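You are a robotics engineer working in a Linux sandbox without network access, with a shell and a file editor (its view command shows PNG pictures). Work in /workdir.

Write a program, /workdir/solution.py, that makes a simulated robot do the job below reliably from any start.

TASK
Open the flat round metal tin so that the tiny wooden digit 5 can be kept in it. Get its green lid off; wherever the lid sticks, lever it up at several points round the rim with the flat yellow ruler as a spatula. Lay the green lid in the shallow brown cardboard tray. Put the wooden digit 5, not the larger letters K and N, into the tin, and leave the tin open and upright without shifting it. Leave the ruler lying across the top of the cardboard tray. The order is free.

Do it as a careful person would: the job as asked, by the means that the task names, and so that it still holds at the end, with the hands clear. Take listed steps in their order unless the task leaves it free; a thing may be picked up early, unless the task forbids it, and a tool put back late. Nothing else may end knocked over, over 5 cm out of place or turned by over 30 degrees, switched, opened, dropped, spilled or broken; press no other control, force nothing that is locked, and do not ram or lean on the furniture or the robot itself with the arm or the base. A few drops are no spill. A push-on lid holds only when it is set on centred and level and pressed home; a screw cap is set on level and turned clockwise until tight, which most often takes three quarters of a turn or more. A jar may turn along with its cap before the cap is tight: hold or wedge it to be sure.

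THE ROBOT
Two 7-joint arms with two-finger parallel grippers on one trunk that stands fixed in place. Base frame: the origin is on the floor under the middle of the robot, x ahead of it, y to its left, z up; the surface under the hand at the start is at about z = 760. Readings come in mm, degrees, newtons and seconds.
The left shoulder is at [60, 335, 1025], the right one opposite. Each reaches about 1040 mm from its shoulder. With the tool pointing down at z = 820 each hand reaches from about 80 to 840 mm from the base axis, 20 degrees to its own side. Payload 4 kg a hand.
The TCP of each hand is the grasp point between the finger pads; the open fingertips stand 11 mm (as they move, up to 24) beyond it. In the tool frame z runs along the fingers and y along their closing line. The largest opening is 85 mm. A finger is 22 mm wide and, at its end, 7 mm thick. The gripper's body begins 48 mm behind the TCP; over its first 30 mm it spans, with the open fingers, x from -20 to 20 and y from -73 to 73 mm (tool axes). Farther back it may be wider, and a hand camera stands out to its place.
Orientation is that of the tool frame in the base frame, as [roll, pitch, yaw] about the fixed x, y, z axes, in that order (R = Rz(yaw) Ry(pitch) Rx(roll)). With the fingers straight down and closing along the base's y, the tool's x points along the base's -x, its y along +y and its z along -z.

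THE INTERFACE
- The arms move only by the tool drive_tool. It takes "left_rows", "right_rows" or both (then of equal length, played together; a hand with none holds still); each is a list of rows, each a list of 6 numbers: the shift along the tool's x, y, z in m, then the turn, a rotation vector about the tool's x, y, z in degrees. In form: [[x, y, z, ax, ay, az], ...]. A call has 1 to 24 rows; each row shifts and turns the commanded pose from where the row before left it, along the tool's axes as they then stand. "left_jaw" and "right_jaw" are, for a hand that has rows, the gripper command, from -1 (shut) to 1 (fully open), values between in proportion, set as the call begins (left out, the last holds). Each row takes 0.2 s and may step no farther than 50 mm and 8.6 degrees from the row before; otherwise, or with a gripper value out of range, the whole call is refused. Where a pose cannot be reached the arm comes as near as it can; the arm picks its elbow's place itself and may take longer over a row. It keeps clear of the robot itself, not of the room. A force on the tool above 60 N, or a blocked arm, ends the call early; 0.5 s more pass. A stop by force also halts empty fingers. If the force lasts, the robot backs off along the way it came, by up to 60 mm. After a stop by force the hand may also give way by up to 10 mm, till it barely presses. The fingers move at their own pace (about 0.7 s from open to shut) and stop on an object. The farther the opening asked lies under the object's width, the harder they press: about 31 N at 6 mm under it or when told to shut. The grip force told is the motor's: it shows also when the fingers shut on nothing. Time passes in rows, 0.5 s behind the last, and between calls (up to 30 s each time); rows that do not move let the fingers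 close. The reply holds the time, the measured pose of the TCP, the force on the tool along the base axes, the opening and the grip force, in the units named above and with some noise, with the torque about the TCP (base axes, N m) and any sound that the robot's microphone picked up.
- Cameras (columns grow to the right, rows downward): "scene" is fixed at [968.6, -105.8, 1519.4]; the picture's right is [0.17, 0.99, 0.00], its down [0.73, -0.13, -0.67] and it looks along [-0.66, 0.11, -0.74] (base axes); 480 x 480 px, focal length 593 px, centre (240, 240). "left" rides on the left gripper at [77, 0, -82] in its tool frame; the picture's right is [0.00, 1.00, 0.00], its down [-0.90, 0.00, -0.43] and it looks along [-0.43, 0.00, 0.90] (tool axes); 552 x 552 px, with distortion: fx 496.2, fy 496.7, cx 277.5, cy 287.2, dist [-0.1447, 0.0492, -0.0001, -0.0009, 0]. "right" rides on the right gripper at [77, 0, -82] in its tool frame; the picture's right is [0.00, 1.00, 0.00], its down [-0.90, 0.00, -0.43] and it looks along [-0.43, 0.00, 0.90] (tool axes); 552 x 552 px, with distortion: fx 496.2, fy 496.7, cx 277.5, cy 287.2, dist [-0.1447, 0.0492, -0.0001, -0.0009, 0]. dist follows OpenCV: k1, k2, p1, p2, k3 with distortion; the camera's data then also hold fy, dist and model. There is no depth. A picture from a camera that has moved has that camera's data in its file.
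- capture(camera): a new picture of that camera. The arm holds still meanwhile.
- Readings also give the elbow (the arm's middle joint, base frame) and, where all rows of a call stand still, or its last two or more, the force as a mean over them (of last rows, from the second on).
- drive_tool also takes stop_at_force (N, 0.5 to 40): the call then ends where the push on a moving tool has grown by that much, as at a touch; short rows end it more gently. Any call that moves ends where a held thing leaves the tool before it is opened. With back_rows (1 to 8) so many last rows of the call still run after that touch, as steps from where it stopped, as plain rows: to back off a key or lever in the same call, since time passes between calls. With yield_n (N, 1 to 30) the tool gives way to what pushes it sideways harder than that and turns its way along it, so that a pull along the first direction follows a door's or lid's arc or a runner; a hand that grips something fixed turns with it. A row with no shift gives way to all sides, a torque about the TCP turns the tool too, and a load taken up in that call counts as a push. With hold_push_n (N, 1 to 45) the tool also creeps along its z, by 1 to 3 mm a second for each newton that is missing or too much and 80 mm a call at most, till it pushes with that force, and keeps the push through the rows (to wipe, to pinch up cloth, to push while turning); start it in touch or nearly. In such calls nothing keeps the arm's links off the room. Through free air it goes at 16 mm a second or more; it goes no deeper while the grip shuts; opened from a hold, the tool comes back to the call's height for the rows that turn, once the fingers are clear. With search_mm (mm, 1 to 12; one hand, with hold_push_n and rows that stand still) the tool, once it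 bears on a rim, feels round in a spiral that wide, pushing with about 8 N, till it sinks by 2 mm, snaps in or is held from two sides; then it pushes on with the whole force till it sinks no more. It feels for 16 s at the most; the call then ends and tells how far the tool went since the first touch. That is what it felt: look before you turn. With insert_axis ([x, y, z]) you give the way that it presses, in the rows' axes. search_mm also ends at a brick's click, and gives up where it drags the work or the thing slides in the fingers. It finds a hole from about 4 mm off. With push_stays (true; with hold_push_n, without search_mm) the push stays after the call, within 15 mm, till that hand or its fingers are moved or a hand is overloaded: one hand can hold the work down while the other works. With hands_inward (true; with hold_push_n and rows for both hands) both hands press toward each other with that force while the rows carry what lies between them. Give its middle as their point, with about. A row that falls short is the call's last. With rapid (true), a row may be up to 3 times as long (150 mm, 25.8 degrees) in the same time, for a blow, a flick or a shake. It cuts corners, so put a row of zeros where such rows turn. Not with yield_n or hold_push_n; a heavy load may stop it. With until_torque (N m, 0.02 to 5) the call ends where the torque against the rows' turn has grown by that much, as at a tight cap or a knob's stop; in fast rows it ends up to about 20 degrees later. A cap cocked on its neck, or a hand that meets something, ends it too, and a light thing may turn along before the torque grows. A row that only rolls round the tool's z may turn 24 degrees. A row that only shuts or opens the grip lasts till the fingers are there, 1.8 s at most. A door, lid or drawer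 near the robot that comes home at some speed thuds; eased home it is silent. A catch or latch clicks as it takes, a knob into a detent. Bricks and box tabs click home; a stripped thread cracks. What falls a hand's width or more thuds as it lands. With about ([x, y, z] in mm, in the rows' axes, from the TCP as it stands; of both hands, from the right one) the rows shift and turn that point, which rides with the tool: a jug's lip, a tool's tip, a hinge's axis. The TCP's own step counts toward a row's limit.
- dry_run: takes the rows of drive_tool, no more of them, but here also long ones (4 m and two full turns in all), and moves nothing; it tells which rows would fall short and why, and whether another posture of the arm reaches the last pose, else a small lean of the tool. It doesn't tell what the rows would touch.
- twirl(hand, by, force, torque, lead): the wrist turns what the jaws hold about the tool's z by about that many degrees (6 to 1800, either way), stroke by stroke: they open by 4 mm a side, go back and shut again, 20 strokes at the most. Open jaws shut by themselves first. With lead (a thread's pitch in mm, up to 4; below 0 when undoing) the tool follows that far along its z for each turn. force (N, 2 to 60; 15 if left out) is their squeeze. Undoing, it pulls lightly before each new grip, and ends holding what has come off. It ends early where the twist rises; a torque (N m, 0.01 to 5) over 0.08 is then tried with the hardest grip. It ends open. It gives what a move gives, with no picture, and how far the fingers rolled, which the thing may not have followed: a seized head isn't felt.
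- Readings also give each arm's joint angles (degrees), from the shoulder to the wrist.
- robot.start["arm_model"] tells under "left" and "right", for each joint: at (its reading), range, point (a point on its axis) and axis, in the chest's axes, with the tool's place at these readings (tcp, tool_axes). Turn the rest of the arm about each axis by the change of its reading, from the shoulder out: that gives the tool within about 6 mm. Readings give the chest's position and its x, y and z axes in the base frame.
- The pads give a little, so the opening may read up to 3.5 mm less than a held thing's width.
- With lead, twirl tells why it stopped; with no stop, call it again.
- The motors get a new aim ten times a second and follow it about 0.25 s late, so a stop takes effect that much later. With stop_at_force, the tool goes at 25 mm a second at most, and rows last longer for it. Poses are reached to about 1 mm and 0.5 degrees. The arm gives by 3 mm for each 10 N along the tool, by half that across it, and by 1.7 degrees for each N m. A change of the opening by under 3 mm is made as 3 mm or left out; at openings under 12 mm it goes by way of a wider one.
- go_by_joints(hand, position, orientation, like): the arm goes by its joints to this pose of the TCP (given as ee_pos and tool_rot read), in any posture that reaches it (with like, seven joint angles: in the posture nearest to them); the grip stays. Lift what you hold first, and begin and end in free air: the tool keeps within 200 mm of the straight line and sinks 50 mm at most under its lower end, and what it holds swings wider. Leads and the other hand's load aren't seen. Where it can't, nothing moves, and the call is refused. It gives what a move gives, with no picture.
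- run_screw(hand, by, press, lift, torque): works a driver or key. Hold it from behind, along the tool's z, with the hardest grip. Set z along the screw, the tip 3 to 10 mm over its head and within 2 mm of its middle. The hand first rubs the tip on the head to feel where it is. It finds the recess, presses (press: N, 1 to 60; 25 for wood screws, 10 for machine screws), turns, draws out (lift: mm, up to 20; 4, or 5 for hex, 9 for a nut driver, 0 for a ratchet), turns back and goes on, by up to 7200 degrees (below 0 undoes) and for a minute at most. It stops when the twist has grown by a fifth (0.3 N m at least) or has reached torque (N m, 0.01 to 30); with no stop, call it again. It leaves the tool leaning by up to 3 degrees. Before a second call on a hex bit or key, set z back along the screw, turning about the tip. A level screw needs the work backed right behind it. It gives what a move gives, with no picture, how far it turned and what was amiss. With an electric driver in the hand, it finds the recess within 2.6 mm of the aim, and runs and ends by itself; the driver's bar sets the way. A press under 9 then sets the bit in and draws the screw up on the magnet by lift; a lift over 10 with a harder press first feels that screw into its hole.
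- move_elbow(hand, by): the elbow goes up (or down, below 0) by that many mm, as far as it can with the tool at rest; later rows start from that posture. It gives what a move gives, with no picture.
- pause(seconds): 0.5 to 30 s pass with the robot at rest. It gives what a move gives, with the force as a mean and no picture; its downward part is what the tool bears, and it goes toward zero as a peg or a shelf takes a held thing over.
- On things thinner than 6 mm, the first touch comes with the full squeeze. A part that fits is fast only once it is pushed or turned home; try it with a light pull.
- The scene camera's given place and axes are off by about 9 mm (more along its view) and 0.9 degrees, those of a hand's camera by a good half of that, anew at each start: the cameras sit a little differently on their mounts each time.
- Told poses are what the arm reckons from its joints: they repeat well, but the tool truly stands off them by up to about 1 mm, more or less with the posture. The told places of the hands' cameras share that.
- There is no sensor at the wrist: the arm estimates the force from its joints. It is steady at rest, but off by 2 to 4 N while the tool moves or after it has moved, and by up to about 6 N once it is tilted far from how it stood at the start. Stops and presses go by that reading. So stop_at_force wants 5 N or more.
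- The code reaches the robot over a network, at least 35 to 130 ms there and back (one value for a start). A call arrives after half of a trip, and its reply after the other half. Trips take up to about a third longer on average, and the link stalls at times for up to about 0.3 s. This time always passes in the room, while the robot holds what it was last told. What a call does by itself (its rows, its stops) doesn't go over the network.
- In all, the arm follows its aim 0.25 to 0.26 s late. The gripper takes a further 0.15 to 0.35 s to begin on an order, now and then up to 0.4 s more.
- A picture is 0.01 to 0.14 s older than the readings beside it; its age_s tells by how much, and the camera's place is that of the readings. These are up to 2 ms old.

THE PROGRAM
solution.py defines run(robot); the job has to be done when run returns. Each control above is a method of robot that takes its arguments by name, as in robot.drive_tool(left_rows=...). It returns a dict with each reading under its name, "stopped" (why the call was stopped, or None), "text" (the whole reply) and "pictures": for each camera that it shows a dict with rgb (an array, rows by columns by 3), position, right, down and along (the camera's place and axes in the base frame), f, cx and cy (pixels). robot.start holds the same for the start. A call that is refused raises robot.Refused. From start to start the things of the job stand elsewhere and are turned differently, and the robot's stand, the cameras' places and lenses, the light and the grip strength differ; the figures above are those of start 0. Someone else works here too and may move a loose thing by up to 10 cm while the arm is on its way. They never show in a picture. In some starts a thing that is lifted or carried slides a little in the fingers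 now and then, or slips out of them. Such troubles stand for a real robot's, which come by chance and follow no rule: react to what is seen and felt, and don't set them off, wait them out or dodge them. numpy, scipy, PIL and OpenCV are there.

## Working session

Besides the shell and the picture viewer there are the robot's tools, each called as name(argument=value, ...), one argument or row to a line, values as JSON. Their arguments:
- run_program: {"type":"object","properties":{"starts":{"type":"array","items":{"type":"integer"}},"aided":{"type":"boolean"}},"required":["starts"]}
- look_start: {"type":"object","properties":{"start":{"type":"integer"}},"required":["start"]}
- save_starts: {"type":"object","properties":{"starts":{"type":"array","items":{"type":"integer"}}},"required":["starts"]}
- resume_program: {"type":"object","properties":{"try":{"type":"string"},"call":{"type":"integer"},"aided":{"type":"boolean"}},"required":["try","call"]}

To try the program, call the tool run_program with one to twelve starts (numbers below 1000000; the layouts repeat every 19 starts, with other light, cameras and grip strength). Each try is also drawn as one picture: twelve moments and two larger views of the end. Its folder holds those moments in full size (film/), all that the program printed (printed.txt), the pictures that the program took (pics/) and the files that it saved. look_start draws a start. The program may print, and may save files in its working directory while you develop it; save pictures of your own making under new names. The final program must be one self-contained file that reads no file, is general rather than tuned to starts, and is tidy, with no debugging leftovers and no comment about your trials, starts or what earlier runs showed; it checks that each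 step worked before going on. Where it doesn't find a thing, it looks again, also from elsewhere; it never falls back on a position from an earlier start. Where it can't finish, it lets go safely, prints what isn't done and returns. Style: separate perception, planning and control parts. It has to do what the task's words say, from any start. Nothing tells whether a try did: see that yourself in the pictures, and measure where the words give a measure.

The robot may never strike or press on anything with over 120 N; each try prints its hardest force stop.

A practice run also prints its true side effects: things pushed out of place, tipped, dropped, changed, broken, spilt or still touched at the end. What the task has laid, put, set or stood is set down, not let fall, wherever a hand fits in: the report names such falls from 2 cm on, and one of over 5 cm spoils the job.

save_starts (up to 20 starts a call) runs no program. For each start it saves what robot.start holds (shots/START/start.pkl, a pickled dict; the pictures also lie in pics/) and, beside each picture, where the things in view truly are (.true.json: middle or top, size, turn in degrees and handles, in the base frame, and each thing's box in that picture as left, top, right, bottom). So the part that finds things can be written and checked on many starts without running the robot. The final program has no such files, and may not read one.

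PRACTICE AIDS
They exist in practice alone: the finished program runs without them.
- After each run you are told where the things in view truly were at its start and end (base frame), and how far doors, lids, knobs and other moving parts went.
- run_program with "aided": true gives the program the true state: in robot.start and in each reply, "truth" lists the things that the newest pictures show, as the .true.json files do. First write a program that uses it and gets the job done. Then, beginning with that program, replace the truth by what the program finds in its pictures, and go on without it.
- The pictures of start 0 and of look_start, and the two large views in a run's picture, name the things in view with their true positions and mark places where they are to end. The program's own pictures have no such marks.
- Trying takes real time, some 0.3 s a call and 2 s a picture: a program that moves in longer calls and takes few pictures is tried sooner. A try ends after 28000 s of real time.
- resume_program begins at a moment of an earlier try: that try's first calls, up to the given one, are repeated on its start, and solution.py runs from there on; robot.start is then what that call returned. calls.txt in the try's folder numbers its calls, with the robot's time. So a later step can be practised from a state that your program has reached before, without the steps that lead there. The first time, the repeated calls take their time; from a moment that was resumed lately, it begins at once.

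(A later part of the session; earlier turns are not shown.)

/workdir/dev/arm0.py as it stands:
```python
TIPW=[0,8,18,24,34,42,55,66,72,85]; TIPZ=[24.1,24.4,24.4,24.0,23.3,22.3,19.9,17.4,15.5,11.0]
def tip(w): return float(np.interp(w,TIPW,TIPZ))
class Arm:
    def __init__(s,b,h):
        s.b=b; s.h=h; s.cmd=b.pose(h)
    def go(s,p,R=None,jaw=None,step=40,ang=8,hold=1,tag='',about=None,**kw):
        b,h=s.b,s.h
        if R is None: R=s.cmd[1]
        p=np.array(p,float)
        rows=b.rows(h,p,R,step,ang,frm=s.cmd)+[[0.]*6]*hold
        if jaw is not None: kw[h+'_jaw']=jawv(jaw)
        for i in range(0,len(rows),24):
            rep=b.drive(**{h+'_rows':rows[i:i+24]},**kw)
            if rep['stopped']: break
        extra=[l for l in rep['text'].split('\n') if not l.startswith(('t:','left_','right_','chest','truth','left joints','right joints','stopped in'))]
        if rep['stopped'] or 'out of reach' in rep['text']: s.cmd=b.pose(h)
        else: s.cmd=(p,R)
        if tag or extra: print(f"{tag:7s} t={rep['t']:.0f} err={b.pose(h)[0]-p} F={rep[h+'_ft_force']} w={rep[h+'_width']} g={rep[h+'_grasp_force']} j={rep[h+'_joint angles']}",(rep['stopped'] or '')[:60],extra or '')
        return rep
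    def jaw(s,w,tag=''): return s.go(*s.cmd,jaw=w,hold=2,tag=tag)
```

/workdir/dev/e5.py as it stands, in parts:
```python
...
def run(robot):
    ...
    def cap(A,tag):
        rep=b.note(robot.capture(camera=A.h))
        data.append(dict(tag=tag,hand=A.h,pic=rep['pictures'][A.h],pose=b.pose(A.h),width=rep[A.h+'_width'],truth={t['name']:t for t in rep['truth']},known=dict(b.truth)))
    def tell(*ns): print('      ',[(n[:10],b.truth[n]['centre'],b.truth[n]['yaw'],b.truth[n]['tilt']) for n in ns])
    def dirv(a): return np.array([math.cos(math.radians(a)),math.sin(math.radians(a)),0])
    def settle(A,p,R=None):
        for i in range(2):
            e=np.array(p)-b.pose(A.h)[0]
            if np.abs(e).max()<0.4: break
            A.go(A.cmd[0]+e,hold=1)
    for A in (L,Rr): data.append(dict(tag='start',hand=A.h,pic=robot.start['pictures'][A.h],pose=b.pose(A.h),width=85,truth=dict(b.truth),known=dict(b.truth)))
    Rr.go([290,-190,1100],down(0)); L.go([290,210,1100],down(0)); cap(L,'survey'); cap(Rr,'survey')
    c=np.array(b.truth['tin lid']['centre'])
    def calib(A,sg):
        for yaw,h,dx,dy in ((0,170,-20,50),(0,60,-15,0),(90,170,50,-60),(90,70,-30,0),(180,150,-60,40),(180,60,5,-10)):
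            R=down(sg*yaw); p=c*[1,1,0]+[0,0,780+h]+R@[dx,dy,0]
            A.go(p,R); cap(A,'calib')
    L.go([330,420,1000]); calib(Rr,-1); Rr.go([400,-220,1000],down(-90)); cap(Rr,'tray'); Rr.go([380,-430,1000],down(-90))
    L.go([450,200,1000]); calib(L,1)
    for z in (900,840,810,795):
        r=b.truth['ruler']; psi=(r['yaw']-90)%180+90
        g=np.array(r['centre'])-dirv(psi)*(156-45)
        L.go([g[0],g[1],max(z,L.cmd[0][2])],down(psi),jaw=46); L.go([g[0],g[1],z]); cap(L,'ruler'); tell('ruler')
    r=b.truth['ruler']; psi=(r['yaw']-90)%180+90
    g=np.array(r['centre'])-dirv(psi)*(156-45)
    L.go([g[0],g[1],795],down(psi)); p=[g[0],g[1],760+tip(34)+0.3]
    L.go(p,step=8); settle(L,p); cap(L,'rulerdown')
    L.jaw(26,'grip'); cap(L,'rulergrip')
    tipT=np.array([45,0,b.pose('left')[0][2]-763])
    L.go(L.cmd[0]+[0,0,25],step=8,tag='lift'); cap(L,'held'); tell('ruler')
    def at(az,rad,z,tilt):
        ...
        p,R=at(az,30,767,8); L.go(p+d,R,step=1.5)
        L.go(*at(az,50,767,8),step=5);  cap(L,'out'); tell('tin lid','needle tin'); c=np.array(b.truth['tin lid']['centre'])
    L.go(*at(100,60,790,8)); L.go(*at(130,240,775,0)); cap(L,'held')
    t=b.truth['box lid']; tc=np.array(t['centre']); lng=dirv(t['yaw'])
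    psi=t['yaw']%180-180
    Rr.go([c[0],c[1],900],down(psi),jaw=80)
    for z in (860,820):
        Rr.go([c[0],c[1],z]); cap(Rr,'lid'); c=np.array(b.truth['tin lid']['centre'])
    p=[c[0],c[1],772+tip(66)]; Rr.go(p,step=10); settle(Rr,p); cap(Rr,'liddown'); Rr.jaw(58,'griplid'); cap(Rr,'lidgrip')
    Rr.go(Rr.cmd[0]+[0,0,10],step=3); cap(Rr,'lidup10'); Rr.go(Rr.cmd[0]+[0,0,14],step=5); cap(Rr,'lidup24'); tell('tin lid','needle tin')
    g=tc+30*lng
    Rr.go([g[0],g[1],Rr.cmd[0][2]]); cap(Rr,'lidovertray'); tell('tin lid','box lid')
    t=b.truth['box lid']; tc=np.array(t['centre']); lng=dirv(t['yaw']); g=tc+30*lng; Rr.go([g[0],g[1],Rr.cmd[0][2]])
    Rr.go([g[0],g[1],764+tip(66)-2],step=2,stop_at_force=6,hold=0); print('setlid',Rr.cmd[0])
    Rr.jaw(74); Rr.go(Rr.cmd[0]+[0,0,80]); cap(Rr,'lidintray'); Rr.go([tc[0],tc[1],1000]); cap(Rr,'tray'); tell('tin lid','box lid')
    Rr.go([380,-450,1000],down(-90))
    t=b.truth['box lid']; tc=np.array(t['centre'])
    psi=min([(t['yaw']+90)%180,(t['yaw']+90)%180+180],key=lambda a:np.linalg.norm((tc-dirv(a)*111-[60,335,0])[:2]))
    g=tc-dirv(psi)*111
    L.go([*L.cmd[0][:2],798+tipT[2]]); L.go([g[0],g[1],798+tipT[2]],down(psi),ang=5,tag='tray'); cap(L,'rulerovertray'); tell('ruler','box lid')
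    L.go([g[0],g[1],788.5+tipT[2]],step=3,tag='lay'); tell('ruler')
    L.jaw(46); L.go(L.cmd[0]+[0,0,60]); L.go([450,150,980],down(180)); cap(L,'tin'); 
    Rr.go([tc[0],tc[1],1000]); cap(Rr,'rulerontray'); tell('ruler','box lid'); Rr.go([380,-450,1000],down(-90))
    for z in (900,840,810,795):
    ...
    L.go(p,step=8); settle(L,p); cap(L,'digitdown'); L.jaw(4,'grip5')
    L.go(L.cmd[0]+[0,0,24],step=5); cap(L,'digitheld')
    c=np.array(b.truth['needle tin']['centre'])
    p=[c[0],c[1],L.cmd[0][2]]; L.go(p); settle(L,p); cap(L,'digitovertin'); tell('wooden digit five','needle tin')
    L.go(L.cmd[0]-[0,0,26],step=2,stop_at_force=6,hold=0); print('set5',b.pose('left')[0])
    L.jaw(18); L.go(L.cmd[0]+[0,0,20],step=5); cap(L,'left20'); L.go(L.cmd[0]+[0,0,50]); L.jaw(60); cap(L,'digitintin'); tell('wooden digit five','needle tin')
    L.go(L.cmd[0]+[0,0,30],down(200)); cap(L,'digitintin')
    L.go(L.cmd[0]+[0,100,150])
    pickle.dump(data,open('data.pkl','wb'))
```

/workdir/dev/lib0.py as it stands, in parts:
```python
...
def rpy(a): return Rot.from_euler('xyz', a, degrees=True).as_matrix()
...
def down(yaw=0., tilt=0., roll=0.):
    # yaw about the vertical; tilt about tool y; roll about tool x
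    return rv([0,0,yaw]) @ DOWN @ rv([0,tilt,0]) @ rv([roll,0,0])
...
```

```bash
cd /workdir; sed -i "s/width=rep\[A.h+'_width'\]/width=b.last[A.h+'_width']/" dev/e5.py; cat dev/lib0.py dev/arm0.py dev/e5.py > solution.py; python3 - <<'E'
exec(open('dev/lib0.py').read())
import pickle
np.set_printoptions(precision=3)
for s in range(0,19,3):
    st=pickle.load(open(f'shots/{s}/start.pkl','rb'))
    for h in('left','right'):
        p=st['pictures'][h]; R=rpy(st[h+'_tool_rot']); t=np.array(st[h+'_ee_pos'])
        print(s,h,R.T@(p['position']-t),R.T@p['along'],R.T@p['right'],p['f'],p['fy'],p['cx'],p['cy'],p['dist'],p['rgb'].shape)
E
```

```text
0 left [ 76.559  -0.466 -81.234] [-0.431 -0.001  0.902] [-0.     1.     0.001] 496.2 496.7 277.5 287.2 [-0.145  0.049 -0.    -0.001  0.   ] (552, 552, 3)
0 right [ 77.399   0.535 -81.4  ] [-0.432  0.     0.902] [-0.  1. -0.] 496.2 496.7 277.5 287.2 [-0.145  0.049 -0.    -0.001  0.   ] (552, 552, 3)
3 left [ 77.599   0.329 -81.201] [-0.431 -0.     0.903] [-0.002  1.    -0.001] 496.2 496.7 277.5 287.2 [-0.145  0.049 -0.    -0.001  0.   ] (552, 552, 3)
3 right [ 76.5  -0.3 -81.1] [-0.431 -0.001  0.902] [-0.002  1.     0.   ] 496.2 496.7 277.5 287.2 [-0.145  0.049 -0.    -0.001  0.   ] (552, 552, 3)
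6 left [ 76.158   0.308 -81.233] [-0.429  0.001  0.903] [-0.001  1.    -0.001] 496.2 496.7 277.5 287.2 [-0.145  0.049 -0.    -0.001  0.   ] (552, 552, 3)
6 right [ 77.6  -0.1 -81.1] [-0.43   0.002  0.903] [-0.001  1.    -0.002] 496.2 496.7 277.5 287.2 [-0.145  0.049 -0.    -0.001  0.   ] (552, 552, 3)
9 left [ 76.4    -0.067 -81.4  ] [-0.431  0.     0.903] [-0.001  1.    -0.001] 496.2 496.7 277.5 287.2 [-0.145  0.049 -0.    -0.001  0.   ] (552, 552, 3)
9 right [ 77.   -0.1 -81.4] [-0.431  0.     0.902] [-0.  1. -0.] 496.2 496.7 277.5 287.2 [-0.145  0.049 -0.    -0.001  0.   ] (552, 552, 3)
12 left [ 77.      0.742 -81.599] [-0.429 -0.001  0.903] [-0.001  1.     0.001] 496.2 496.7 277.5 287.2 [-0.145  0.049 -0.    -0.001  0.   ] (552, 552, 3)
12 right [ 76.7  -0.6 -81.3] [-0.429 -0.     0.903] [-0.  1.  0.] 496.2 496.7 277.5 287.2 [-0.145  0.049 -0.    -0.001  0.   ] (552, 552, 3)
15 left [ 77.558   0.6   -81.335] [-0.431  0.001  0.903] [-0.     1.    -0.001] 496.2 496.7 277.5 287.2 [-0.145  0.049 -0.    -0.001  0.   ] (552, 552, 3)
15 right [ 76.5  -0.3 -81.4] [-0.431  0.001  0.902] [ 0.     1.    -0.001] 496.2 496.7 277.5 287.2 [-0.145  0.049 -0.    -0.001  0.   ] (552, 552, 3)
18 left [ 77.858   0.058 -81.436] [-0.431  0.001  0.902] [ 0.001  1.    -0.001] 496.2 496.7 277.5 287.2 [-0.145  0.049 -0.    -0.001  0.   ] (552, 552, 3)
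18 right [ 76.1  -0.2 -81.2] [-0.432  0.001  0.902] [-0.     1.    -0.001] 496.2 496.7 277.5 287.2 [-0.145  0.049 -0.    -0.001  0.   ] (552, 552, 3)
```

run_program(
  starts=[0],
  aided=true,
)

```text
start 0: the program ran to its end; ended at 183 s after 171 calls; force stops 0; side effects: none; picture: runs/008_start0/film.png
truly, at the start (base frame, mm): tin lid middle [520.0, 50.0, 775.0], turned 90.0 degrees; carton lid top [409.0, -164.0, 764.0], turned -130.0 degrees; wooden digit five middle [576.0, -22.0, 761.0], turned -101.0 degrees; needle tin middle [520.0, 50.0, 768.0], turned 90.0 degrees; ruler middle [387.0, 291.0, 761.0], turned -150.0 degrees; box lid middle [409.0, -164.0, 772.0], turned -130.0 degrees; plain panel middle [648.0, -147.0, 761.0], turned 85.0 degrees; wooden letter n middle [630.0, -245.0, 761.0], turned 65.0 degrees; slotted base middle [620.0, 140.0, 763.0], turned 94.0 degrees; wooden letter k middle [650.0, -280.0, 761.0], turned 110.0 degrees; engraved panel middle [658.0, -23.0, 761.0], turned 96.0 degrees; napkin holder middle [665.0, 375.0, 797.0], turned 93.0 degrees; napkin holder middle [742.0, 373.0, 797.0], turned 89.0 degrees; varnish bottle middle [857.0, 270.0, 820.0], turned 152.0 degrees; scorched panel middle [849.0, -116.0, 761.0], turned 102.0 degrees; sanding block middle [850.0, -270.0, 775.0], turned 170.0 degrees
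truly, at the end (base frame, mm): tin lid middle [390.0, -187.0, 769.0], turned 89.0 degrees; carton lid top [409.0, -164.0, 764.0], turned -130.0 degrees; wooden digit five middle [576.0, -22.0, 761.0], turned -101.0 degrees; needle tin middle [521.0, 51.0, 768.0], turned 90.0 degrees; ruler middle [440.0, 97.0, 761.0], turned 28.0 degrees; box lid middle [409.0, -164.0, 772.0], turned -130.0 degrees; wooden letter k middle [650.0, -280.0, 761.0], turned 110.0 degrees; wooden letter n middle [630.0, -245.0, 761.0], turned 65.0 degrees; slotted base middle [620.0, 140.0, 763.0], turned 94.0 degrees
proached as far as the arm can: row 1 (row 1: joint 1 at its end (1 is at the shoulder); short by 28.0 mm and 2.0 degrees)']
        t=159 err=[-48.2  72.3 164. ] F=[-0.5, -1.6, -0.4] w=24.0 g=0.0 j=[175.4, -58.3, 95.0, 72.7, 58.0, 94.2, -62.0]  ['left hand out of reach, approached as far as the arm can: row 1 (row 1: joint 1 at its end (1 is at the shoulder); short by 35.0 mm and 0.0 degrees)']
       [('wooden dig', [576.0, -22.0, 761.0], -101.0, 0)]
        t=160 err=[-46.3  71.6   0. ] F=[0.4, -2.7, 0.2] w=24.0 g=0.0 j=[175.4, -58.3, 95.1, 72.7, 58.2, 93.9, -62.3]  ['left hand out of reach, approached as far as the arm can: row 1 (row 1: joint 1 at its end (1 is at the shoulder); short by 28.0 mm and 2.0 degrees)']
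        t=160 err=[-44.7  71.1 174.6] F=[1.1, 0.0, 1.2] w=24.0 g=0.0 j=[175.5, -58.7, 95.3, 72.7, 58.5, 93.6, -62.2]  ['left hand out of reach, approached as far as the arm can: row 1 (row 1: joint 1 at its end (1 is at the shoulder); short by 35.0 mm and 0.0 degrees)']
       [('wooden dig', [576.0, -22.0, 761.0], -101.0, 0)]
        t=162 err=[-39.4  68.  174.5] F=[-1.3, -0.9, -2.3] w=24.0 g=0.1 j=[175.5, -60.3, 94.6, 73.2, 60.4, 92.9, -63.9]  ['left hand out of reach, approached as far as the arm can: row 1 (row 1: joint 1 at its end (1 is at the shoulder); short by 4.0 mm and 0.0 degrees)']
        t=163 err=[-37.5  67.8 170.6] F=[0.4, -0.9, -1.5] w=24.0 g=0.1 j=[175.5, -60.6, 94.8, 73.2, 60.7, 92.6, -63.8]  ['left hand out of reach, approached as far as the arm can: row 1 (row 1: joint 1 at its end (1 is at the shoulder); short by 34.0 mm and 0.0 degrees)']
        t=164 err=[-35.7  67.3 166.7] F=[-0.5, -1.3, -0.6] w=24.0 g=0.1 j=[175.3, -61.1, 94.9, 73.4, 60.8, 91.9, -64.1]  ['left hand out of reach, approached as far as the arm can: row 1 (row 1: joint 1 at its end (1 is at the shoulder); short by 33.0 mm and 0.0 degrees)']
grip5   t=166 err=[0.  0.  0.1] F=[-0.4, -1.3, -0.6] w=4.0 g=0.0 j=[175.2, -61.0, 94.9, 73.4, 60.8, 91.9, -64.1]  
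       [('wooden dig', [576.0, -22.0, 761.0], -101.0, 0), ('needle tin', [521.0, 51.0, 768.0], 90.0, 0)]
set5 [520.9  51.2 949.4]
       [('wooden dig', [576.0, -22.0, 761.0], -101.0, 0), ('needle tin', [521.0, 51.0, 768.0], 90.0, 0)]
        t=181 err=[ -0.3   0.7 -22.6] F=[-0.5, -2.1, 0.3] w=60.0 g=0.1 j=[175.4, -54.5, 91.9, 69.1, 56.3, 98.8, -69.0]  ['left hand out of reach, approached as far as the arm can: row 2 (row 2: joint 1 at its end (1 is at the shoulder); short by 8.0 mm and 6.0 degrees)']
```

```bash
cd /workdir; d=$(ls -d runs/* | tail -1); ls $d; cut -c1-200 $d/printed.txt | head -22
```

```text
calls.txt
data.pkl
film
film.png
pics
printed.txt
solution.py
        t=34 err=[-40.1  45.7 -98.8] F=[0.5, -2.1, -2.4] w=85.2 g=0.1 j=[175.3, -72.4, 93.9, 80.0, 72.0, 89.2, 96.2]  ['left hand out of reach, approached as far as the arm can: row 2 (row 2: joint 1 
        t=39 err=[ 23.9  27.7 -29.8] F=[0.8, -1.4, -2.0] w=85.2 g=0.1 j=[175.3, -62.0, 96.6, 86.8, 61.8, 85.5, -46.1]  ['left hand out of reach, approached as far as the arm can: row 8 (row 8: joint 1
       [('ruler', [387.0, 291.0, 761.0], -150.0, 0)]
       [('ruler', [387.0, 291.0, 761.0], -150.0, 0)]
       [('ruler', [387.0, 291.0, 761.0], -150.0, 0)]
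       [('ruler', [387.0, 291.0, 761.0], -150.0, 0)]
grip    t=57 err=[0.61 0.1  0.1 ] F=[0.8, -2.0, -1.5] w=34.0 g=29.9 j=[134.4, -62.0, 109.4, 111.8, 68.4, 63.6, -85.8]  
lift    t=59 err=[1.11 0.5  0.5 ] F=[-0.1, -1.7, -2.2] w=34.0 g=30.2 j=[133.4, -59.7, 106.8, 110.8, 65.1, 65.7, -83.8]  
       [('ruler', [387.0, 292.0, 787.0], -150.0, 0)]
        t=62 err=[0.1  2.88 0.53] F=[1.4, -1.9, -1.4] w=34.0 g=30.4 j=[175.4, -75.8, 92.4, 93.3, 68.2, 84.3, -107.3]  ['left hand out of reach, approached as far as the arm can: row 9 (row 9: joint 1 
       [('ruler', [340.0, -17.0, 788.0], -159.0, 8)]
       [('tin lid', [520.0, 50.0, 775.0], 90.0, 0)]
up      t=70 err=[ 1.61  2.23 -1.18] F=[1.3, -2.4, -3.0] w=34.0 g=29.8 j=[175.3, -82.3, 87.4, 93.2, 76.8, 89.9, -109.4]  
       [('ruler', [347.0, -13.0, 787.0], -159.0, 6), ('tin lid', [521.0, 51.0, 777.0], 89.0, 4), ('needle tin', [521.0, 51.0, 768.0], 90.0, 0)]
       [('tin lid', [521.0, 50.0, 775.0], 89.0, 0), ('needle tin', [521.0, 51.0, 768.0], 90.0, 0)]
       [('ruler', [353.0, 145.0, 787.0], 151.0, 8)]
       [('tin lid', [521.0, 50.0, 775.0], 89.0, 0)]
up      t=82 err=[ 1.78  2.23 -1.68] F=[1.5, -2.1, -0.6] w=34.0 g=30.3 j=[170.4, -82.0, 87.3, 96.7, 76.8, 94.2, -58.2]  
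       [('ruler', [359.0, 141.0, 786.0], 151.0, 5), ('tin lid', [521.0, 50.0, 777.0], 89.0, 4), ('needle tin', [521.0, 51.0, 768.0], 90.0, 0)]
       [('tin lid', [521.0, 51.0, 775.0], 89.0, 0), ('needle tin', [521.0, 51.0, 768.0], 90.0, 0)]
       [('ruler', [487.0, 240.0, 786.0], 100.0, 7)]
       [('tin lid', [521.0, 51.0, 775.0], 89.0, 0)]
```

```bash
cd /workdir; d=$(ls -d runs/* | tail -1); cut -c1-170 $d/printed.txt | sed -n 23,38p; python3 - <<'E'
exec(open('dev/lib0.py').read())
import pickle
D=pickle.load(open('runs/008_start0/data.pkl','rb'))
for d in D[:24]:
    p=d['pic']; t,R=d['pose']
    print(d['tag'],d['hand'],R.T@(p['position']-t),(R.T@p['along']*100))
E
```

```text
up      t=95 err=[ 1.48  3.6  -2.58] F=[0.5, -2.6, -2.0] w=34.0 g=30.6 j=[167.6, -82.2, 87.4, 93.1, 81.4, 97.0, -1.4]  
       [('ruler', [488.0, 234.0, 785.0], 100.0, 5), ('tin lid', [521.0, 51.0, 777.0], 90.0, 4), ('needle tin', [521.0, 51.0, 768.0], 90.0, 0)]
       [('tin lid', [521.0, 51.0, 775.0], 90.0, 0), ('needle tin', [521.0, 51.0, 768.0], 90.0, 0)]
griplid t=112 err=[-0.1 -0.2  1. ] F=[1.1, -1.1, 0.4] w=66.0 g=30.1 j=[34.7, 54.0, -9.7, 70.5, 9.5, 56.2, 4.1]  
       [('tin lid', [521.0, 51.0, 799.0], 89.0, 0), ('needle tin', [521.0, 51.0, 768.0], 90.0, 0)]
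       [('tin lid', [390.0, -187.0, 799.0], 89.0, 0), ('box lid', [409.0, -164.0, 772.0], -130.0, 0)]
setlid [ 389.2 -186.2  782.8]
       [('tin lid', [390.0, -187.0, 769.0], 89.0, 0), ('box lid', [409.0, -164.0, 772.0], -130.0, 0)]
tray    t=136 err=[  9.53 149.45   1.1 ] F=[-0.2, -2.8, -1.0] w=34.0 g=30.2 j=[175.4, -66.3, 94.1, 117.4, 69.8, 74.9, 41.2]  ['left hand out of reach, approached as far a
       [('ruler', [430.0, 111.0, 795.0], 30.0, 1), ('box lid', [409.0, -164.0, 772.0], -130.0, 0)]
lay     t=140 err=[ 23.93 132.85  14.1 ] F=[-0.2, -0.7, -2.4] w=34.0 g=30.3 j=[175.5, -63.7, 96.8, 115.7, 69.6, 70.3, 41.0]  ['left hand out of reach, approached as far a
       [('ruler', [442.0, 98.0, 798.0], 32.0, 3)]
       [('ruler', [440.0, 97.0, 761.0], 28.0, 0), ('box lid', [409.0, -164.0, 772.0], -130.0, 0)]
        t=155 err=[-54.5  74.9  -0.9] F=[1.2, -3.6, -2.0] w=24.0 g=0.0 j=[175.4, -58.8, 92.9, 73.1, 59.0, 96.3, -63.0]  ['left hand out of reach, approached as far as the
        t=156 err=[-54.2  74.6  78.9] F=[0.2, -2.9, -2.1] w=24.0 g=0.3 j=[175.4, -59.3, 92.0, 73.0, 59.8, 96.9, -63.4]  ['left hand out of reach, approached as far as the
       [('wooden dig', [576.0, -22.0, 761.0], -101.0, 0)]
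start left [ 76.56  -0.47 -81.23] [-43.06  -0.07  90.25]
start right [ 77.4    0.54 -81.4 ] [-43.18   0.01  90.2 ]
survey left [ 76.52  -0.51 -81.47] [-43.05   0.03  90.26]
survey right [ 77.4    0.34 -81.1 ] [-43.13  -0.01  90.22]
calib right [ 76.8   -0.11 -81.2 ] [-43.12   0.12  90.23]
calib right [ 77.2    0.03 -81.1 ] [-43.14   0.03  90.22]
calib right [ 77.38   0.09 -81.03] [-43.03   0.1   90.26]
calib right [ 77.24  -0.15 -81.37] [-43.03   0.11  90.27]
calib right [ 76.74  -0.37 -81.37] [-42.87   0.05  90.35]
calib right [ 76.24  -0.73 -81.07] [-42.95   0.04  90.31]
tray right [ 77.08  -0.55 -81.03] [-43.07   0.18  90.25]
calib left [ 76.7  -0.6 -81.4] [-43.14   0.    90.22]
calib left [ 76.8   -0.51 -81.6 ] [-43.09   0.05  90.24]
calib left [ 76.54  -0.65 -81.  ] [-43.13  -0.08  90.21]
calib left [ 77.56  -0.24 -81.44] [-42.99  -0.17  90.29]
calib left [ 77.28   0.27 -81.53] [-42.9   -0.01  90.33]
calib left [ 77.18   0.72 -81.41] [-42.93  -0.07  90.32]
ruler left [ 76.69   0.7  -81.27] [-43.05   0.06  90.26]
ruler left [ 76.9    0.67 -81.2 ] [-42.93   0.05  90.31]
ruler left [ 76.76   0.63 -81.37] [-42.9    0.09  90.34]
ruler left [ 77.08   0.5  -81.24] [-42.99   0.11  90.29]
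rulerdown left [ 76.81   0.58 -81.24] [-42.98   0.11  90.3 ]
rulergrip left [ 76.76   0.67 -81.24] [-42.92   0.11  90.32]
held left [ 76.75   0.89 -81.04] [-42.91   0.08  90.33]
```

```bash
cd /workdir; python3 - <<'E'
s=open('dev/e5.py').read()
s=s.replace("Rr.go([290,-190,1100],down(0)); L.go([290,210,1100],down(0)); cap(L,'survey'); cap(Rr,'survey')",
"""Rr.go([480,-180,1030],down(0,35)); L.go([480,180,1030],down(0,35)); cap(L,'survey'); cap(Rr,'survey')
    Rr.go([500,-180,1050],down(0,10)); L.go([500,180,1050],down(0,10)); cap(L,'survey'); cap(Rr,'survey')""")
s=s.replace("L.go([330,420,1000])","L.go([470,450,980],down(0))").replace("[380,-430,1000]","[470,-480,960]").replace("[380,-450,1000]","[470,-480,960]").replace("[400,-220,1000]","[450,-150,980]").replace("[450,200,1000]","[480,200,960]")
s=s.replace("tc[1],1000]","tc[1],960]")
s=s.replace("""    for z in (900,840,810,795):
        r=b.truth['ruler']; psi=(r['yaw']-90)%180+90
""","""    r=b.truth['ruler']; psi0=min([r['yaw']%180,r['yaw']%180+180],key=lambda a:abs(np.linalg.norm((r['centre']-dirv(a)*111-[60,335,0])[:2])-480)+(1000 if a>290 else 0))
    for z in (900,840,810,795):
        r=b.truth['ruler']; psi=(r['yaw']-psi0+90)%180+psi0-90
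""").replace("r=b.truth['ruler']; psi=(r['yaw']-90)%180+90","r=b.truth['ruler']; psi=(r['yaw']-psi0+90)%180+psi0-90")
s=s.replace("L.go([g[0],g[1],max(z,L.cmd[0][2])],down(psi),jaw=46)","L.go([g[0],g[1],max(z,L.cmd[0][2])],down(psi),jaw=46)")
s=s.replace("    pickle.dump","    b.tell=None\n    pickle.dump")
s=s.replace("""    def tell(*ns): print('      ',[(n[:10],b.truth[n]['centre'],b.truth[n]['yaw'],b.truth[n]['tilt']) for n in ns])""",
"""    log=open('log.txt','w')
    def tell(*ns): print('      ',data[-1]['tag'],b.last[data[-1]['hand']+'_ee_pos'],[(n[:10],b.truth[n]['centre'],b.truth[n]['yaw'],b.truth[n]['tilt']) for n in ns],file=log,flush=True)""")
for t in ("'grip'","'griplid'","'grip5'"): s=s.replace(","+t+")",")")
for t in ("lift","up","tray","lay"): s=s.replace(",tag='%s'"%t,"")
open('dev/e5.py','w').write(s)
E
grep -n "tag=" dev/e5.py; cat dev/lib0.py dev/arm0.py dev/e5.py > solution.py; python3 -c "
exec(open('dev/lib0.py').read()); print(down(0,35)@[0,0,1])"
```

```text
6:        data.append(dict(tag=tag,hand=A.h,pic=rep['pictures'][A.h],pose=b.pose(A.h),width=b.last[A.h+'_width'],truth={t['name']:t for t in rep['truth']},known=dict(b.truth)))
15:    for A in (L,Rr): data.append(dict(tag='start',hand=A.h,pic=robot.start['pictures'][A.h],pose=b.pose(A.h),width=85,truth=dict(b.truth),known=dict(b.truth)))
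[-0.57  0.   -0.82]
```

run_program(
  starts=[0,6,12,16],
  aided=true,
)

```text
start 0: the program ran to its end; ended at 179 s after 173 calls; force stops 0; side effects: none; picture: runs/009_start0/film.png
truly, at the start (base frame, mm): tin lid middle [520.0, 50.0, 775.0], turned 90.0 degrees; carton lid top [409.0, -164.0, 764.0], turned -130.0 degrees; wooden digit five middle [576.0, -22.0, 761.0], turned -101.0 degrees; needle tin middle [520.0, 50.0, 768.0], turned 90.0 degrees; ruler middle [387.0, 291.0, 761.0], turned -150.0 degrees; box lid middle [409.0, -164.0, 772.0], turned -130.0 degrees; plain panel middle [648.0, -147.0, 761.0], turned 85.0 degrees; wooden letter n middle [630.0, -245.0, 761.0], turned 65.0 degrees; slotted base middle [620.0, 140.0, 763.0], turned 94.0 degrees; wooden letter k middle [650.0, -280.0, 761.0], turned 110.0 degrees; engraved panel middle [658.0, -23.0, 761.0], turned 96.0 degrees; napkin holder middle [665.0, 375.0, 797.0], turned 93.0 degrees; napkin holder middle [742.0, 373.0, 797.0], turned 89.0 degrees; varnish bottle middle [857.0, 270.0, 820.0], turned 152.0 degrees; scorched panel middle [849.0, -116.0, 761.0], turned 102.0 degrees; sanding block middle [850.0, -270.0, 775.0], turned 170.0 degrees
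truly, at the end (base frame, mm): tin lid middle [390.0, -186.0, 769.0], turned 90.0 degrees; carton lid top [409.0, -164.0, 764.0], turned -130.0 degrees; wooden digit five middle [576.0, -22.0, 761.0], turned -101.0 degrees; needle tin middle [521.0, 49.0, 768.0], turned 90.0 degrees; ruler middle [386.0, 292.0, 761.0], turned -150.0 degrees; box lid middle [409.0, -164.0, 772.0], turned -130.0 degrees; slotted base middle [620.0, 140.0, 763.0], turned 94.0 degrees; wooden letter k middle [650.0, -280.0, 761.0], turned 110.0 degrees; engraved panel middle [658.0, -23.0, 761.0], turned 96.0 degrees; wooden letter n middle [630.0, -245.0, 761.0], turned 65.0 degrees; plain panel middle [648.0, -147.0, 761.0], turned 85.0 degrees
9.   128.3] F=[-1.0, -1.5, -0.2] w=24.5 g=0.1 j=[8.8, 84.0, -117.9, 95.8, 81.0, 117.0, 175.6]  ['left hand out of reach, approached as far as the arm can: row 1 (row 1: joint 6, 7 at its end (1 is at the shoulder); short by 5.0 mm and 0.0 degrees)']
        t=162 err=[-184.2   38.7  126.1] F=[-1.9, -0.8, -1.5] w=24.5 g=0.1 j=[9.0, 84.7, -118.4, 95.7, 81.8, 117.6, 175.4]  ['left hand out of reach, approached as far as the arm can: row 1 (row 1: joint 6, 7 at its end (1 is at the shoulder); short by 36.0 mm and 0.0 degrees)']
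        t=162 err=[-182.7   38.4  124.1] F=[-1.5, -1.0, -1.8] w=24.5 g=0.0 j=[8.9, 84.9, -118.2, 95.6, 82.1, 117.4, 175.7]  ['left hand out of reach, approached as far as the arm can: row 1 (row 1: joint 6, 7 at its end (1 is at the shoulder); short by 35.0 mm and 0.0 degrees)']
        t=167 err=[-129.7  -32.9   -0.6] F=[0.4, -0.5, -2.6] w=4.8 g=0.1 j=[9.2, 81.9, -118.9, 94.2, 80.0, 118.0, 175.0]  ['left hand out of reach, approached as far as the arm can: row 1 (row 1: joint 6, 7 at its end (1 is at the shoulder); short by 34.0 mm and 0.0 degrees)']
        t=168 err=[-128.1  -31.8   -0.5] F=[-1.1, 0.6, -1.6] w=4.8 g=0.1 j=[9.0, 82.0, -118.9, 94.1, 80.1, 118.0, 175.3]  ['left hand out of reach, approached as far as the arm can: row 1 (row 1: joint 6, 7 at its end (1 is at the shoulder); short by 32.0 mm and 0.0 degrees)']
        t=168 err=[-126.7  -30.7   -0.6] F=[0.5, 0.1, -2.0] w=4.8 g=0.1 j=[8.6, 82.0, -119.0, 94.3, 80.1, 117.8, 175.2]  ['left hand out of reach, approached as far as the arm can: row 1 (row 1: joint 6, 7 at its end (1 is at the shoulder); short by 31.0 mm and 0.0 degrees)']
set5 [395.2  17.4 906. ]
        t=176 err=[ -0.9  -0.9 -25.9] F=[-0.5, -2.7, -1.6] w=18.0 g=0.0 j=[8.7, 79.3, -118.9, 92.9, 78.3, 117.7, 175.1]  ['left hand out of reach, approached as far as the arm can: row 2 (row 2: joint 6, 7 at its end (1 is at the shoulder); short by 26.0 mm and 0.0 degrees)']
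        t=178 err=[ -1.    0.3 -30. ] F=[-0.3, -2.5, -2.1] w=60.0 g=0.1 j=[8.7, 79.3, -118.9, 93.1, 78.3, 117.7, 175.4]  ['left hand out of reach, approached as far as the arm can: row 1 (row 1: joint 6, 7 at its end (1 is at the shoulder); short by 4.0 mm and 7.0 degrees)']
        t=179 err=[  -1.7  -86.1 -129.7] F=[0.1, -1.8, -2.0] w=60.0 g=0.1 j=[6.6, 76.4, -119.4, 93.3, 75.1, 117.4, 175.1]  ['left hand out of reach, approached as far as the arm can: row 1 (row 1: joint 6, 7 at its end (1 is at the shoulder); short by 12.0 mm and 0.0 degrees)']

start 6: the program ran to its end; ended at 186 s after 169 calls; force stops 0; side effects: none; picture: runs/009_start6/film.png
truly, at the start (base frame, mm): tin lid middle [470.0, 100.0, 775.0], turned 90.0 degrees; carton lid top [367.0, -164.0, 764.0], turned 62.0 degrees; wooden digit five middle [239.0, 58.0, 761.0], turned -13.0 degrees; needle tin middle [470.0, 100.0, 768.0], turned 90.0 degrees; ruler middle [291.0, 282.0, 761.0], turned -66.0 degrees; box lid middle [367.0, -164.0, 772.0], turned 62.0 degrees; napkin holder middle [615.0, 425.0, 797.0], turned 93.0 degrees; plain panel middle [598.0, -97.0, 761.0], turned 85.0 degrees; wooden letter n middle [580.0, -195.0, 761.0], turned 65.0 degrees; slotted base middle [570.0, 190.0, 763.0], turned 94.0 degrees; napkin holder middle [692.0, 423.0, 797.0], turned 89.0 degrees; wooden letter k middle [600.0, -230.0, 761.0], turned 110.0 degrees; engraved panel middle [608.0, 27.0, 761.0], turned 96.0 degrees; napkin holder middle [628.0, 550.0, 797.0], turned 86.0 degrees; varnish bottle middle [807.0, 320.0, 820.0], turned 152.0 degrees; napkin holder middle [735.0, 529.0, 798.0], turned 84.0 degrees
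truly, at the end (base frame, mm): tin lid middle [380.0, -138.0, 769.0], turned 90.0 degrees; wooden digit five middle [238.0, 50.0, 761.0], turned -19.0 degrees; needle tin middle [470.0, 100.0, 768.0], turned 90.0 degrees; ruler middle [268.0, 64.0, 764.0], turned 7.0 degrees; box lid middle [367.0, -164.0, 772.0], turned 62.0 degrees; slotted base middle [570.0, 190.0, 763.0], turned 94.0 degrees; engraved panel middle [608.0, 27.0, 761.0], turned 96.0 degrees; plain panel middle [598.0, -97.0, 761.0], turned 85.0 degrees; wooden letter k middle [600.0, -230.0, 761.0], turned 110.0 degrees; wooden letter n middle [580.0, -195.0, 761.0], turned 65.0 degrees; napkin holder middle [615.0, 425.0, 797.0], turned 93.0 degrees
setlid [ 380.2 -137.8  782.5]
        t=147 err=[ -85.8 -122.4  -51.7] F=[-0.5, 0.2, -1.0] w=45.7 g=0.0 j=[8.7, 82.2, -119.5, 99.1, 76.5, 117.4, 175.2]  ['left hand out of reach, approached as far as the arm can: row 11 (row 11: joint 6, 7 at its end (1 is at the shoulder); short by 17.0 mm and 8.0 degrees)']
        t=174 err=[-102.9  -20.8    0.2] F=[0.4, -1.1, -1.0] w=4.0 g=0.0 j=[1.6, 99.6, -115.6, 113.4, 88.9, 117.3, 175.2]  ['left hand out of reach, approached as far as the arm can: row 4 (row 4: joint 6, 7 at its end (1 is at the shoulder); short by 26.0 mm and 0.0 degrees)']
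        t=175 err=[-102.9  -20.8    0.3] F=[0.4, -1.1, -1.0] w=4.0 g=0.0 j=[1.6, 99.6, -115.6, 113.4, 88.9, 117.3, 175.2]  ['left hand out of reach, approached as far as the arm can: row 1 (row 1: joint 6, 7 at its end (1 is at the shoulder); short by 35.0 mm and 0.0 degrees)']
        t=176 err=[-102.9  -20.8    0.3] F=[0.4, -1.2, -1.2] w=4.0 g=0.1 j=[1.6, 99.6, -115.6, 113.4, 88.9, 117.3, 175.2]  ['left hand out of reach, approached as far as the arm can: row 1 (row 1: joint 6, 7 at its end (1 is at the shoulder); short by 35.0 mm and 0.0 degrees)']
        t=178 err=[-0.6  2.  14.8] F=[0.7, -0.5, -0.9] w=4.0 g=0.2 j=[1.4, 101.0, -114.8, 113.8, 90.2, 117.3, 175.2]  ['left hand out of reach, approached as far as the arm can: row 7 (row 7: joint 6, 7 at its end (1 is at the shoulder); short by 3.0 mm and 0.0 degrees)']
set5 [366.5  81.2 788.9]
        t=185 err=[ -0.5  -0.7 -28.5] F=[-0.3, 0.4, 0.0] w=60.5 g=0.1 j=[1.9, 91.2, -118.4, 110.2, 80.3, 117.2, 175.3]  ['left hand out of reach, approached as far as the arm can: row 1 (row 1: joint 6, 7 at its end (1 is at the shoulder); short by 3.0 mm and 6.0 degrees)']
        t=186 err=[  -1.5  -72.7 -110. ] F=[0.6, -0.7, -0.9] w=60.5 g=0.1 j=[-1.8, 85.9, -121.2, 110.7, 73.7, 117.5, 175.4]  ['left hand out of reach, approached as far as the arm can: row 2 (row 2: joint 6, 7 at its end (1 is at the shoulder); short by 24.0 mm and 0.0 degrees)']

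start 12: the program ran to its end; ended at 192 s after 169 calls; force stops 0; side effects: none; picture: runs/009_start12/film.png
truly, at the start (base frame, mm): tin lid middle [570.0, 100.0, 775.0], turned 90.0 degrees; carton lid top [496.0, -109.0, 764.0], turned 102.0 degrees; wooden digit five middle [613.0, 43.0, 761.0], turned -119.0 degrees; needle tin middle [570.0, 100.0, 768.0], turned 90.0 degrees; ruler middle [412.0, 196.0, 761.0], turned -79.0 degrees; box lid middle [496.0, -109.0, 772.0], turned 102.0 degrees; wooden letter n middle [680.0, -195.0, 761.0], turned 65.0 degrees; wooden letter k middle [700.0, -230.0, 761.0], turned 110.0 degrees; plain panel middle [698.0, -97.0, 761.0], turned 85.0 degrees; slotted base middle [670.0, 190.0, 763.0], turned 94.0 degrees; engraved panel middle [708.0, 27.0, 761.0], turned 96.0 degrees; napkin holder middle [715.0, 425.0, 797.0], turned 93.0 degrees
truly, at the end (base frame, mm): tin lid middle [491.0, -81.0, 769.0], turned 91.0 degrees; carton lid top [496.0, -109.0, 764.0], turned 102.0 degrees; wooden digit five middle [616.0, 47.0, 761.0], turned -108.0 degrees; needle tin middle [568.0, 98.0, 768.0], turned 90.0 degrees; ruler middle [413.0, 197.0, 761.0], turned -79.0 degrees; box lid middle [496.0, -109.0, 772.0], turned 102.0 degrees; slotted base middle [670.0, 190.0, 763.0], turned 94.0 degrees; engraved panel middle [708.0, 27.0, 761.0], turned 96.0 degrees; napkin holder middle [715.0, 425.0, 797.0], turned 93.0 degrees; wooden letter k middle [700.0, -230.0, 761.0], turned 110.0 degrees; napkin holder middle [792.0, 423.0, 797.0], turned 89.0 degrees; wooden letter n middle [680.0, -195.0, 761.0], turned 65.0 degrees; plain panel middle [698.0, -97.0, 761.0], turned 85.0 degrees
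        t=14 err=[ -8.  -25.7   6.9] F=[0.9, 0.6, -0.2] w=85.2 g=0.0 j=[40.6, 70.7, -22.7, 1.1, 22.1, 108.6, 138.6]  ['right hand out of reach, approached as far as the arm can: row 9 (row 9: joint 4 at its end (1 is at the shoulder); short by 28.0 mm and 1.0 degrees)']
setlid [490.9 -80.5 784.4]
set5 [569.4  99.6 788. ]

start 16: the program ran to its end; ended at 189 s after 168 calls; force stops 0; side effects: none; picture: runs/009_start16/film.png
truly, at the start (base frame, mm): tin lid middle [470.0, 50.0, 775.0], turned 90.0 degrees; carton lid top [420.0, -170.0, 764.0], turned 90.0 degrees; wooden digit five middle [473.0, -12.0, 761.0], turned -83.0 degrees; needle tin middle [470.0, 50.0, 768.0], turned 90.0 degrees; ruler middle [386.0, 293.0, 761.0], turned -54.0 degrees; box lid middle [420.0, -170.0, 772.0], turned 90.0 degrees; wooden letter n middle [580.0, -245.0, 761.0], turned 65.0 degrees; wooden letter k middle [600.0, -280.0, 761.0], turned 110.0 degrees; plain panel middle [598.0, -147.0, 761.0], turned 85.0 degrees; napkin holder middle [615.0, 375.0, 797.0], turned 93.0 degrees; slotted base middle [570.0, 140.0, 763.0], turned 94.0 degrees; napkin holder middle [692.0, 373.0, 797.0], turned 89.0 degrees; engraved panel middle [608.0, -23.0, 761.0], turned 96.0 degrees; napkin holder middle [628.0, 500.0, 797.0], turned 86.0 degrees; sanding block middle [800.0, -270.0, 775.0], turned 170.0 degrees; varnish bottle middle [807.0, 270.0, 820.0], turned 152.0 degrees
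truly, at the end (base frame, mm): tin lid middle [420.0, -139.0, 769.0], turned 90.0 degrees; carton lid top [420.0, -170.0, 764.0], turned 90.0 degrees; wooden digit five middle [473.0, -13.0, 761.0], turned -82.0 degrees; needle tin middle [468.0, 95.0, 768.0], turned 86.0 degrees; ruler middle [421.0, 341.0, 761.0], turned -53.0 degrees; box lid middle [420.0, -170.0, 772.0], turned 90.0 degrees; slotted base middle [570.0, 140.0, 763.0], turned 94.0 degrees; wooden letter k middle [600.0, -280.0, 761.0], turned 110.0 degrees; wooden letter n middle [580.0, -245.0, 761.0], turned 65.0 degrees; engraved panel middle [608.0, -23.0, 761.0], turned 96.0 degrees; napkin holder middle [615.0, 375.0, 797.0], turned 93.0 degrees; napkin holder middle [692.0, 373.0, 797.0], turned 89.0 degrees; plain panel middle [598.0, -147.0, 761.0], turned 85.0 degrees
setlid [ 420.5 -139.6  782.6]
set5 [469.9  49.4 792.9]
```

```bash
cd /workdir; for s in 0 12 16; do echo == $s; grep -E "ruler |held|digit" runs/009_start$s/log.txt | cut -c1-150 | head -12; done; python3 - <<'E'
import pickle,cv2,numpy as np
ims=[]
for s in (0,12,16):
    D=pickle.load(open(f'/workdir/runs/009_start{s}/data.pkl','rb'))
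    row=[]
    for d in D:
        if d['tag'] in('rulerdown','rulergrip','digitdown','digitheld') or (d['tag']=='held' and len(row)<3):
            print(s,d['tag'],d['pose'][0],d['width']); row.append(cv2.resize(d['pic']['rgb'],(360,360),interpolation=cv2.INTER_AREA))
    ims.append(np.hstack(row))
cv2.imwrite('/workdir/dev/m.png',np.vstack(ims)[:,:,::-1])
E
```

```text
== 0
       ruler [482.4, 347.0, 900.3] [('ruler', [387.0, 291.0, 761.0], -150.0, 0)]
       ruler [483.0, 347.0, 840.8] [('ruler', [387.0, 291.0, 761.0], -150.0, 0)]
       ruler [483.0, 347.2, 810.5] [('ruler', [387.0, 291.0, 761.0], -150.0, 0)]
       ruler [482.5, 347.1, 795.2] [('ruler', [387.0, 291.0, 761.0], -150.0, 0)]
       held [483.3, 347.2, 808.9] [('ruler', [386.0, 292.0, 761.0], -150.0, 0)]
       digit [381.8, 19.7, 923.8] [('wooden dig', [576.0, -22.0, 761.0], -101.0, 0)]
       digit [382.4, 19.5, 921.7] [('wooden dig', [576.0, -22.0, 761.0], -101.0, 0)]
       digit [384.4, 18.1, 919.8] [('wooden dig', [576.0, -22.0, 761.0], -101.0, 0)]
       digit [386.3, 17.6, 917.7] [('wooden dig', [576.0, -22.0, 761.0], -101.0, 0)]
       digitovertin [394.3, 18.3, 932.2] [('wooden dig', [576.0, -22.0, 761.0], -101.0, 0), ('needle tin', [521.0, 49.0, 768.0], 90.0, 0)]
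       digitintin [393.4, 17.4, 950.3] [('wooden dig', [576.0, -22.0, 761.0], -101.0, 0), ('needle tin', [521.0, 49.0, 768.0], 90.0, 0)]
== 12
       ruler [433.3, 87.8, 900.6] [('ruler', [412.0, 196.0, 761.0], -79.0, 0)]
       ruler [432.3, 87.6, 840.7] [('ruler', [412.0, 196.0, 761.0], -79.0, 0)]
       ruler [432.7, 87.3, 810.6] [('ruler', [412.0, 196.0, 761.0], -79.0, 0)]
       ruler [433.2, 87.6, 795.5] [('ruler', [412.0, 196.0, 761.0], -79.0, 0)]
       held [433.0, 86.8, 801.9] [('ruler', [413.0, 197.0, 761.0], -79.0, 0)]
       digit [612.4, 42.5, 900.1] [('wooden dig', [613.0, 43.0, 761.0], -119.0, 0)]
       digit [612.4, 43.4, 839.9] [('wooden dig', [613.0, 43.0, 761.0], -119.0, 0)]
       digit [611.8, 43.3, 809.4] [('wooden dig', [613.0, 43.0, 761.0], -119.0, 0)]
       digit [612.3, 42.7, 794.8] [('wooden dig', [613.0, 43.0, 761.0], -119.0, 0)]
       digitovertin [568.6, 100.3, 801.3] [('wooden dig', [616.0, 47.0, 761.0], -108.0, 0), ('needle tin', [569.0, 100.0, 768.0], 90.0, 0)]
       digitintin [569.1, 99.9, 858.1] [('wooden dig', [616.0, 47.0, 761.0], -108.0, 0), ('needle tin', [568.0, 98.0, 768.0], 90.0, 0)]
== 16
       ruler [451.0, 203.7, 900.9] [('ruler', [386.0, 293.0, 761.0], -54.0, 0)]
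       ruler [450.4, 204.0, 841.2] [('ruler', [386.0, 293.0, 761.0], -54.0, 0)]
       ruler [450.9, 203.9, 810.7] [('ruler', [421.0, 341.0, 761.0], -53.0, 0)]
       ruler [487.4, 252.9, 795.7] [('ruler', [421.0, 341.0, 761.0], -53.0, 0)]
       held [487.9, 252.0, 809.2] [('ruler', [421.0, 341.0, 761.0], -53.0, 0)]
       digit [473.8, -10.1, 901.6] [('wooden dig', [473.0, -12.0, 761.0], -83.0, 0)]
       digit [473.4, -9.8, 840.9] [('wooden dig', [473.0, -12.0, 761.0], -83.0, 0)]
       digit [473.8, -10.0, 811.4] [('wooden dig', [473.0, -12.0, 761.0], -83.0, 0)]
       digit [474.2, -10.6, 796.7] [('wooden dig', [473.0, -12.0, 761.0], -83.0, 0)]
       digitovertin [469.8, 50.3, 795.5] [('wooden dig', [473.0, -13.0, 761.0], -82.0, 0), ('needle tin', [469.0, 89.0, 768.0], 86.0, 0)]
       digitintin [469.7, 49.7, 863.0] [('wooden dig', [473.0, -13.0, 761.0], -82.0, 0), ('needle tin', [468.0, 95.0, 768.0], 86.0, 0)]
0 rulerdown [483.9 347.  783.4] 46.5
0 rulergrip [484.7 347.1 786.8] 26.5
0 held [483.3 347.2 808.9] 26.5
0 digitdown [393.3  16.4 908.8] 24.5
0 digitheld [391.2  16.1 932.3] 4.8
12 rulerdown [433.   87.  783.3] 46.4
12 rulergrip [433.3  87.  783.4] 34.0
12 held [433.   86.8 801.9] 23.2
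12 digitdown [613.1  43.2 785. ] 24.0
12 digitheld [612.6  43.6 801.3] 3.6
16 rulerdown [487.4 252.1 783.9] 46.4
16 rulergrip [488.7 252.1 786.4] 25.5
16 held [487.9 252.  809.2] 25.5
16 digitdown [472.7 -12.1 785.2] 23.5
16 digitheld [472.5 -11.5 795.3] 4.1
```

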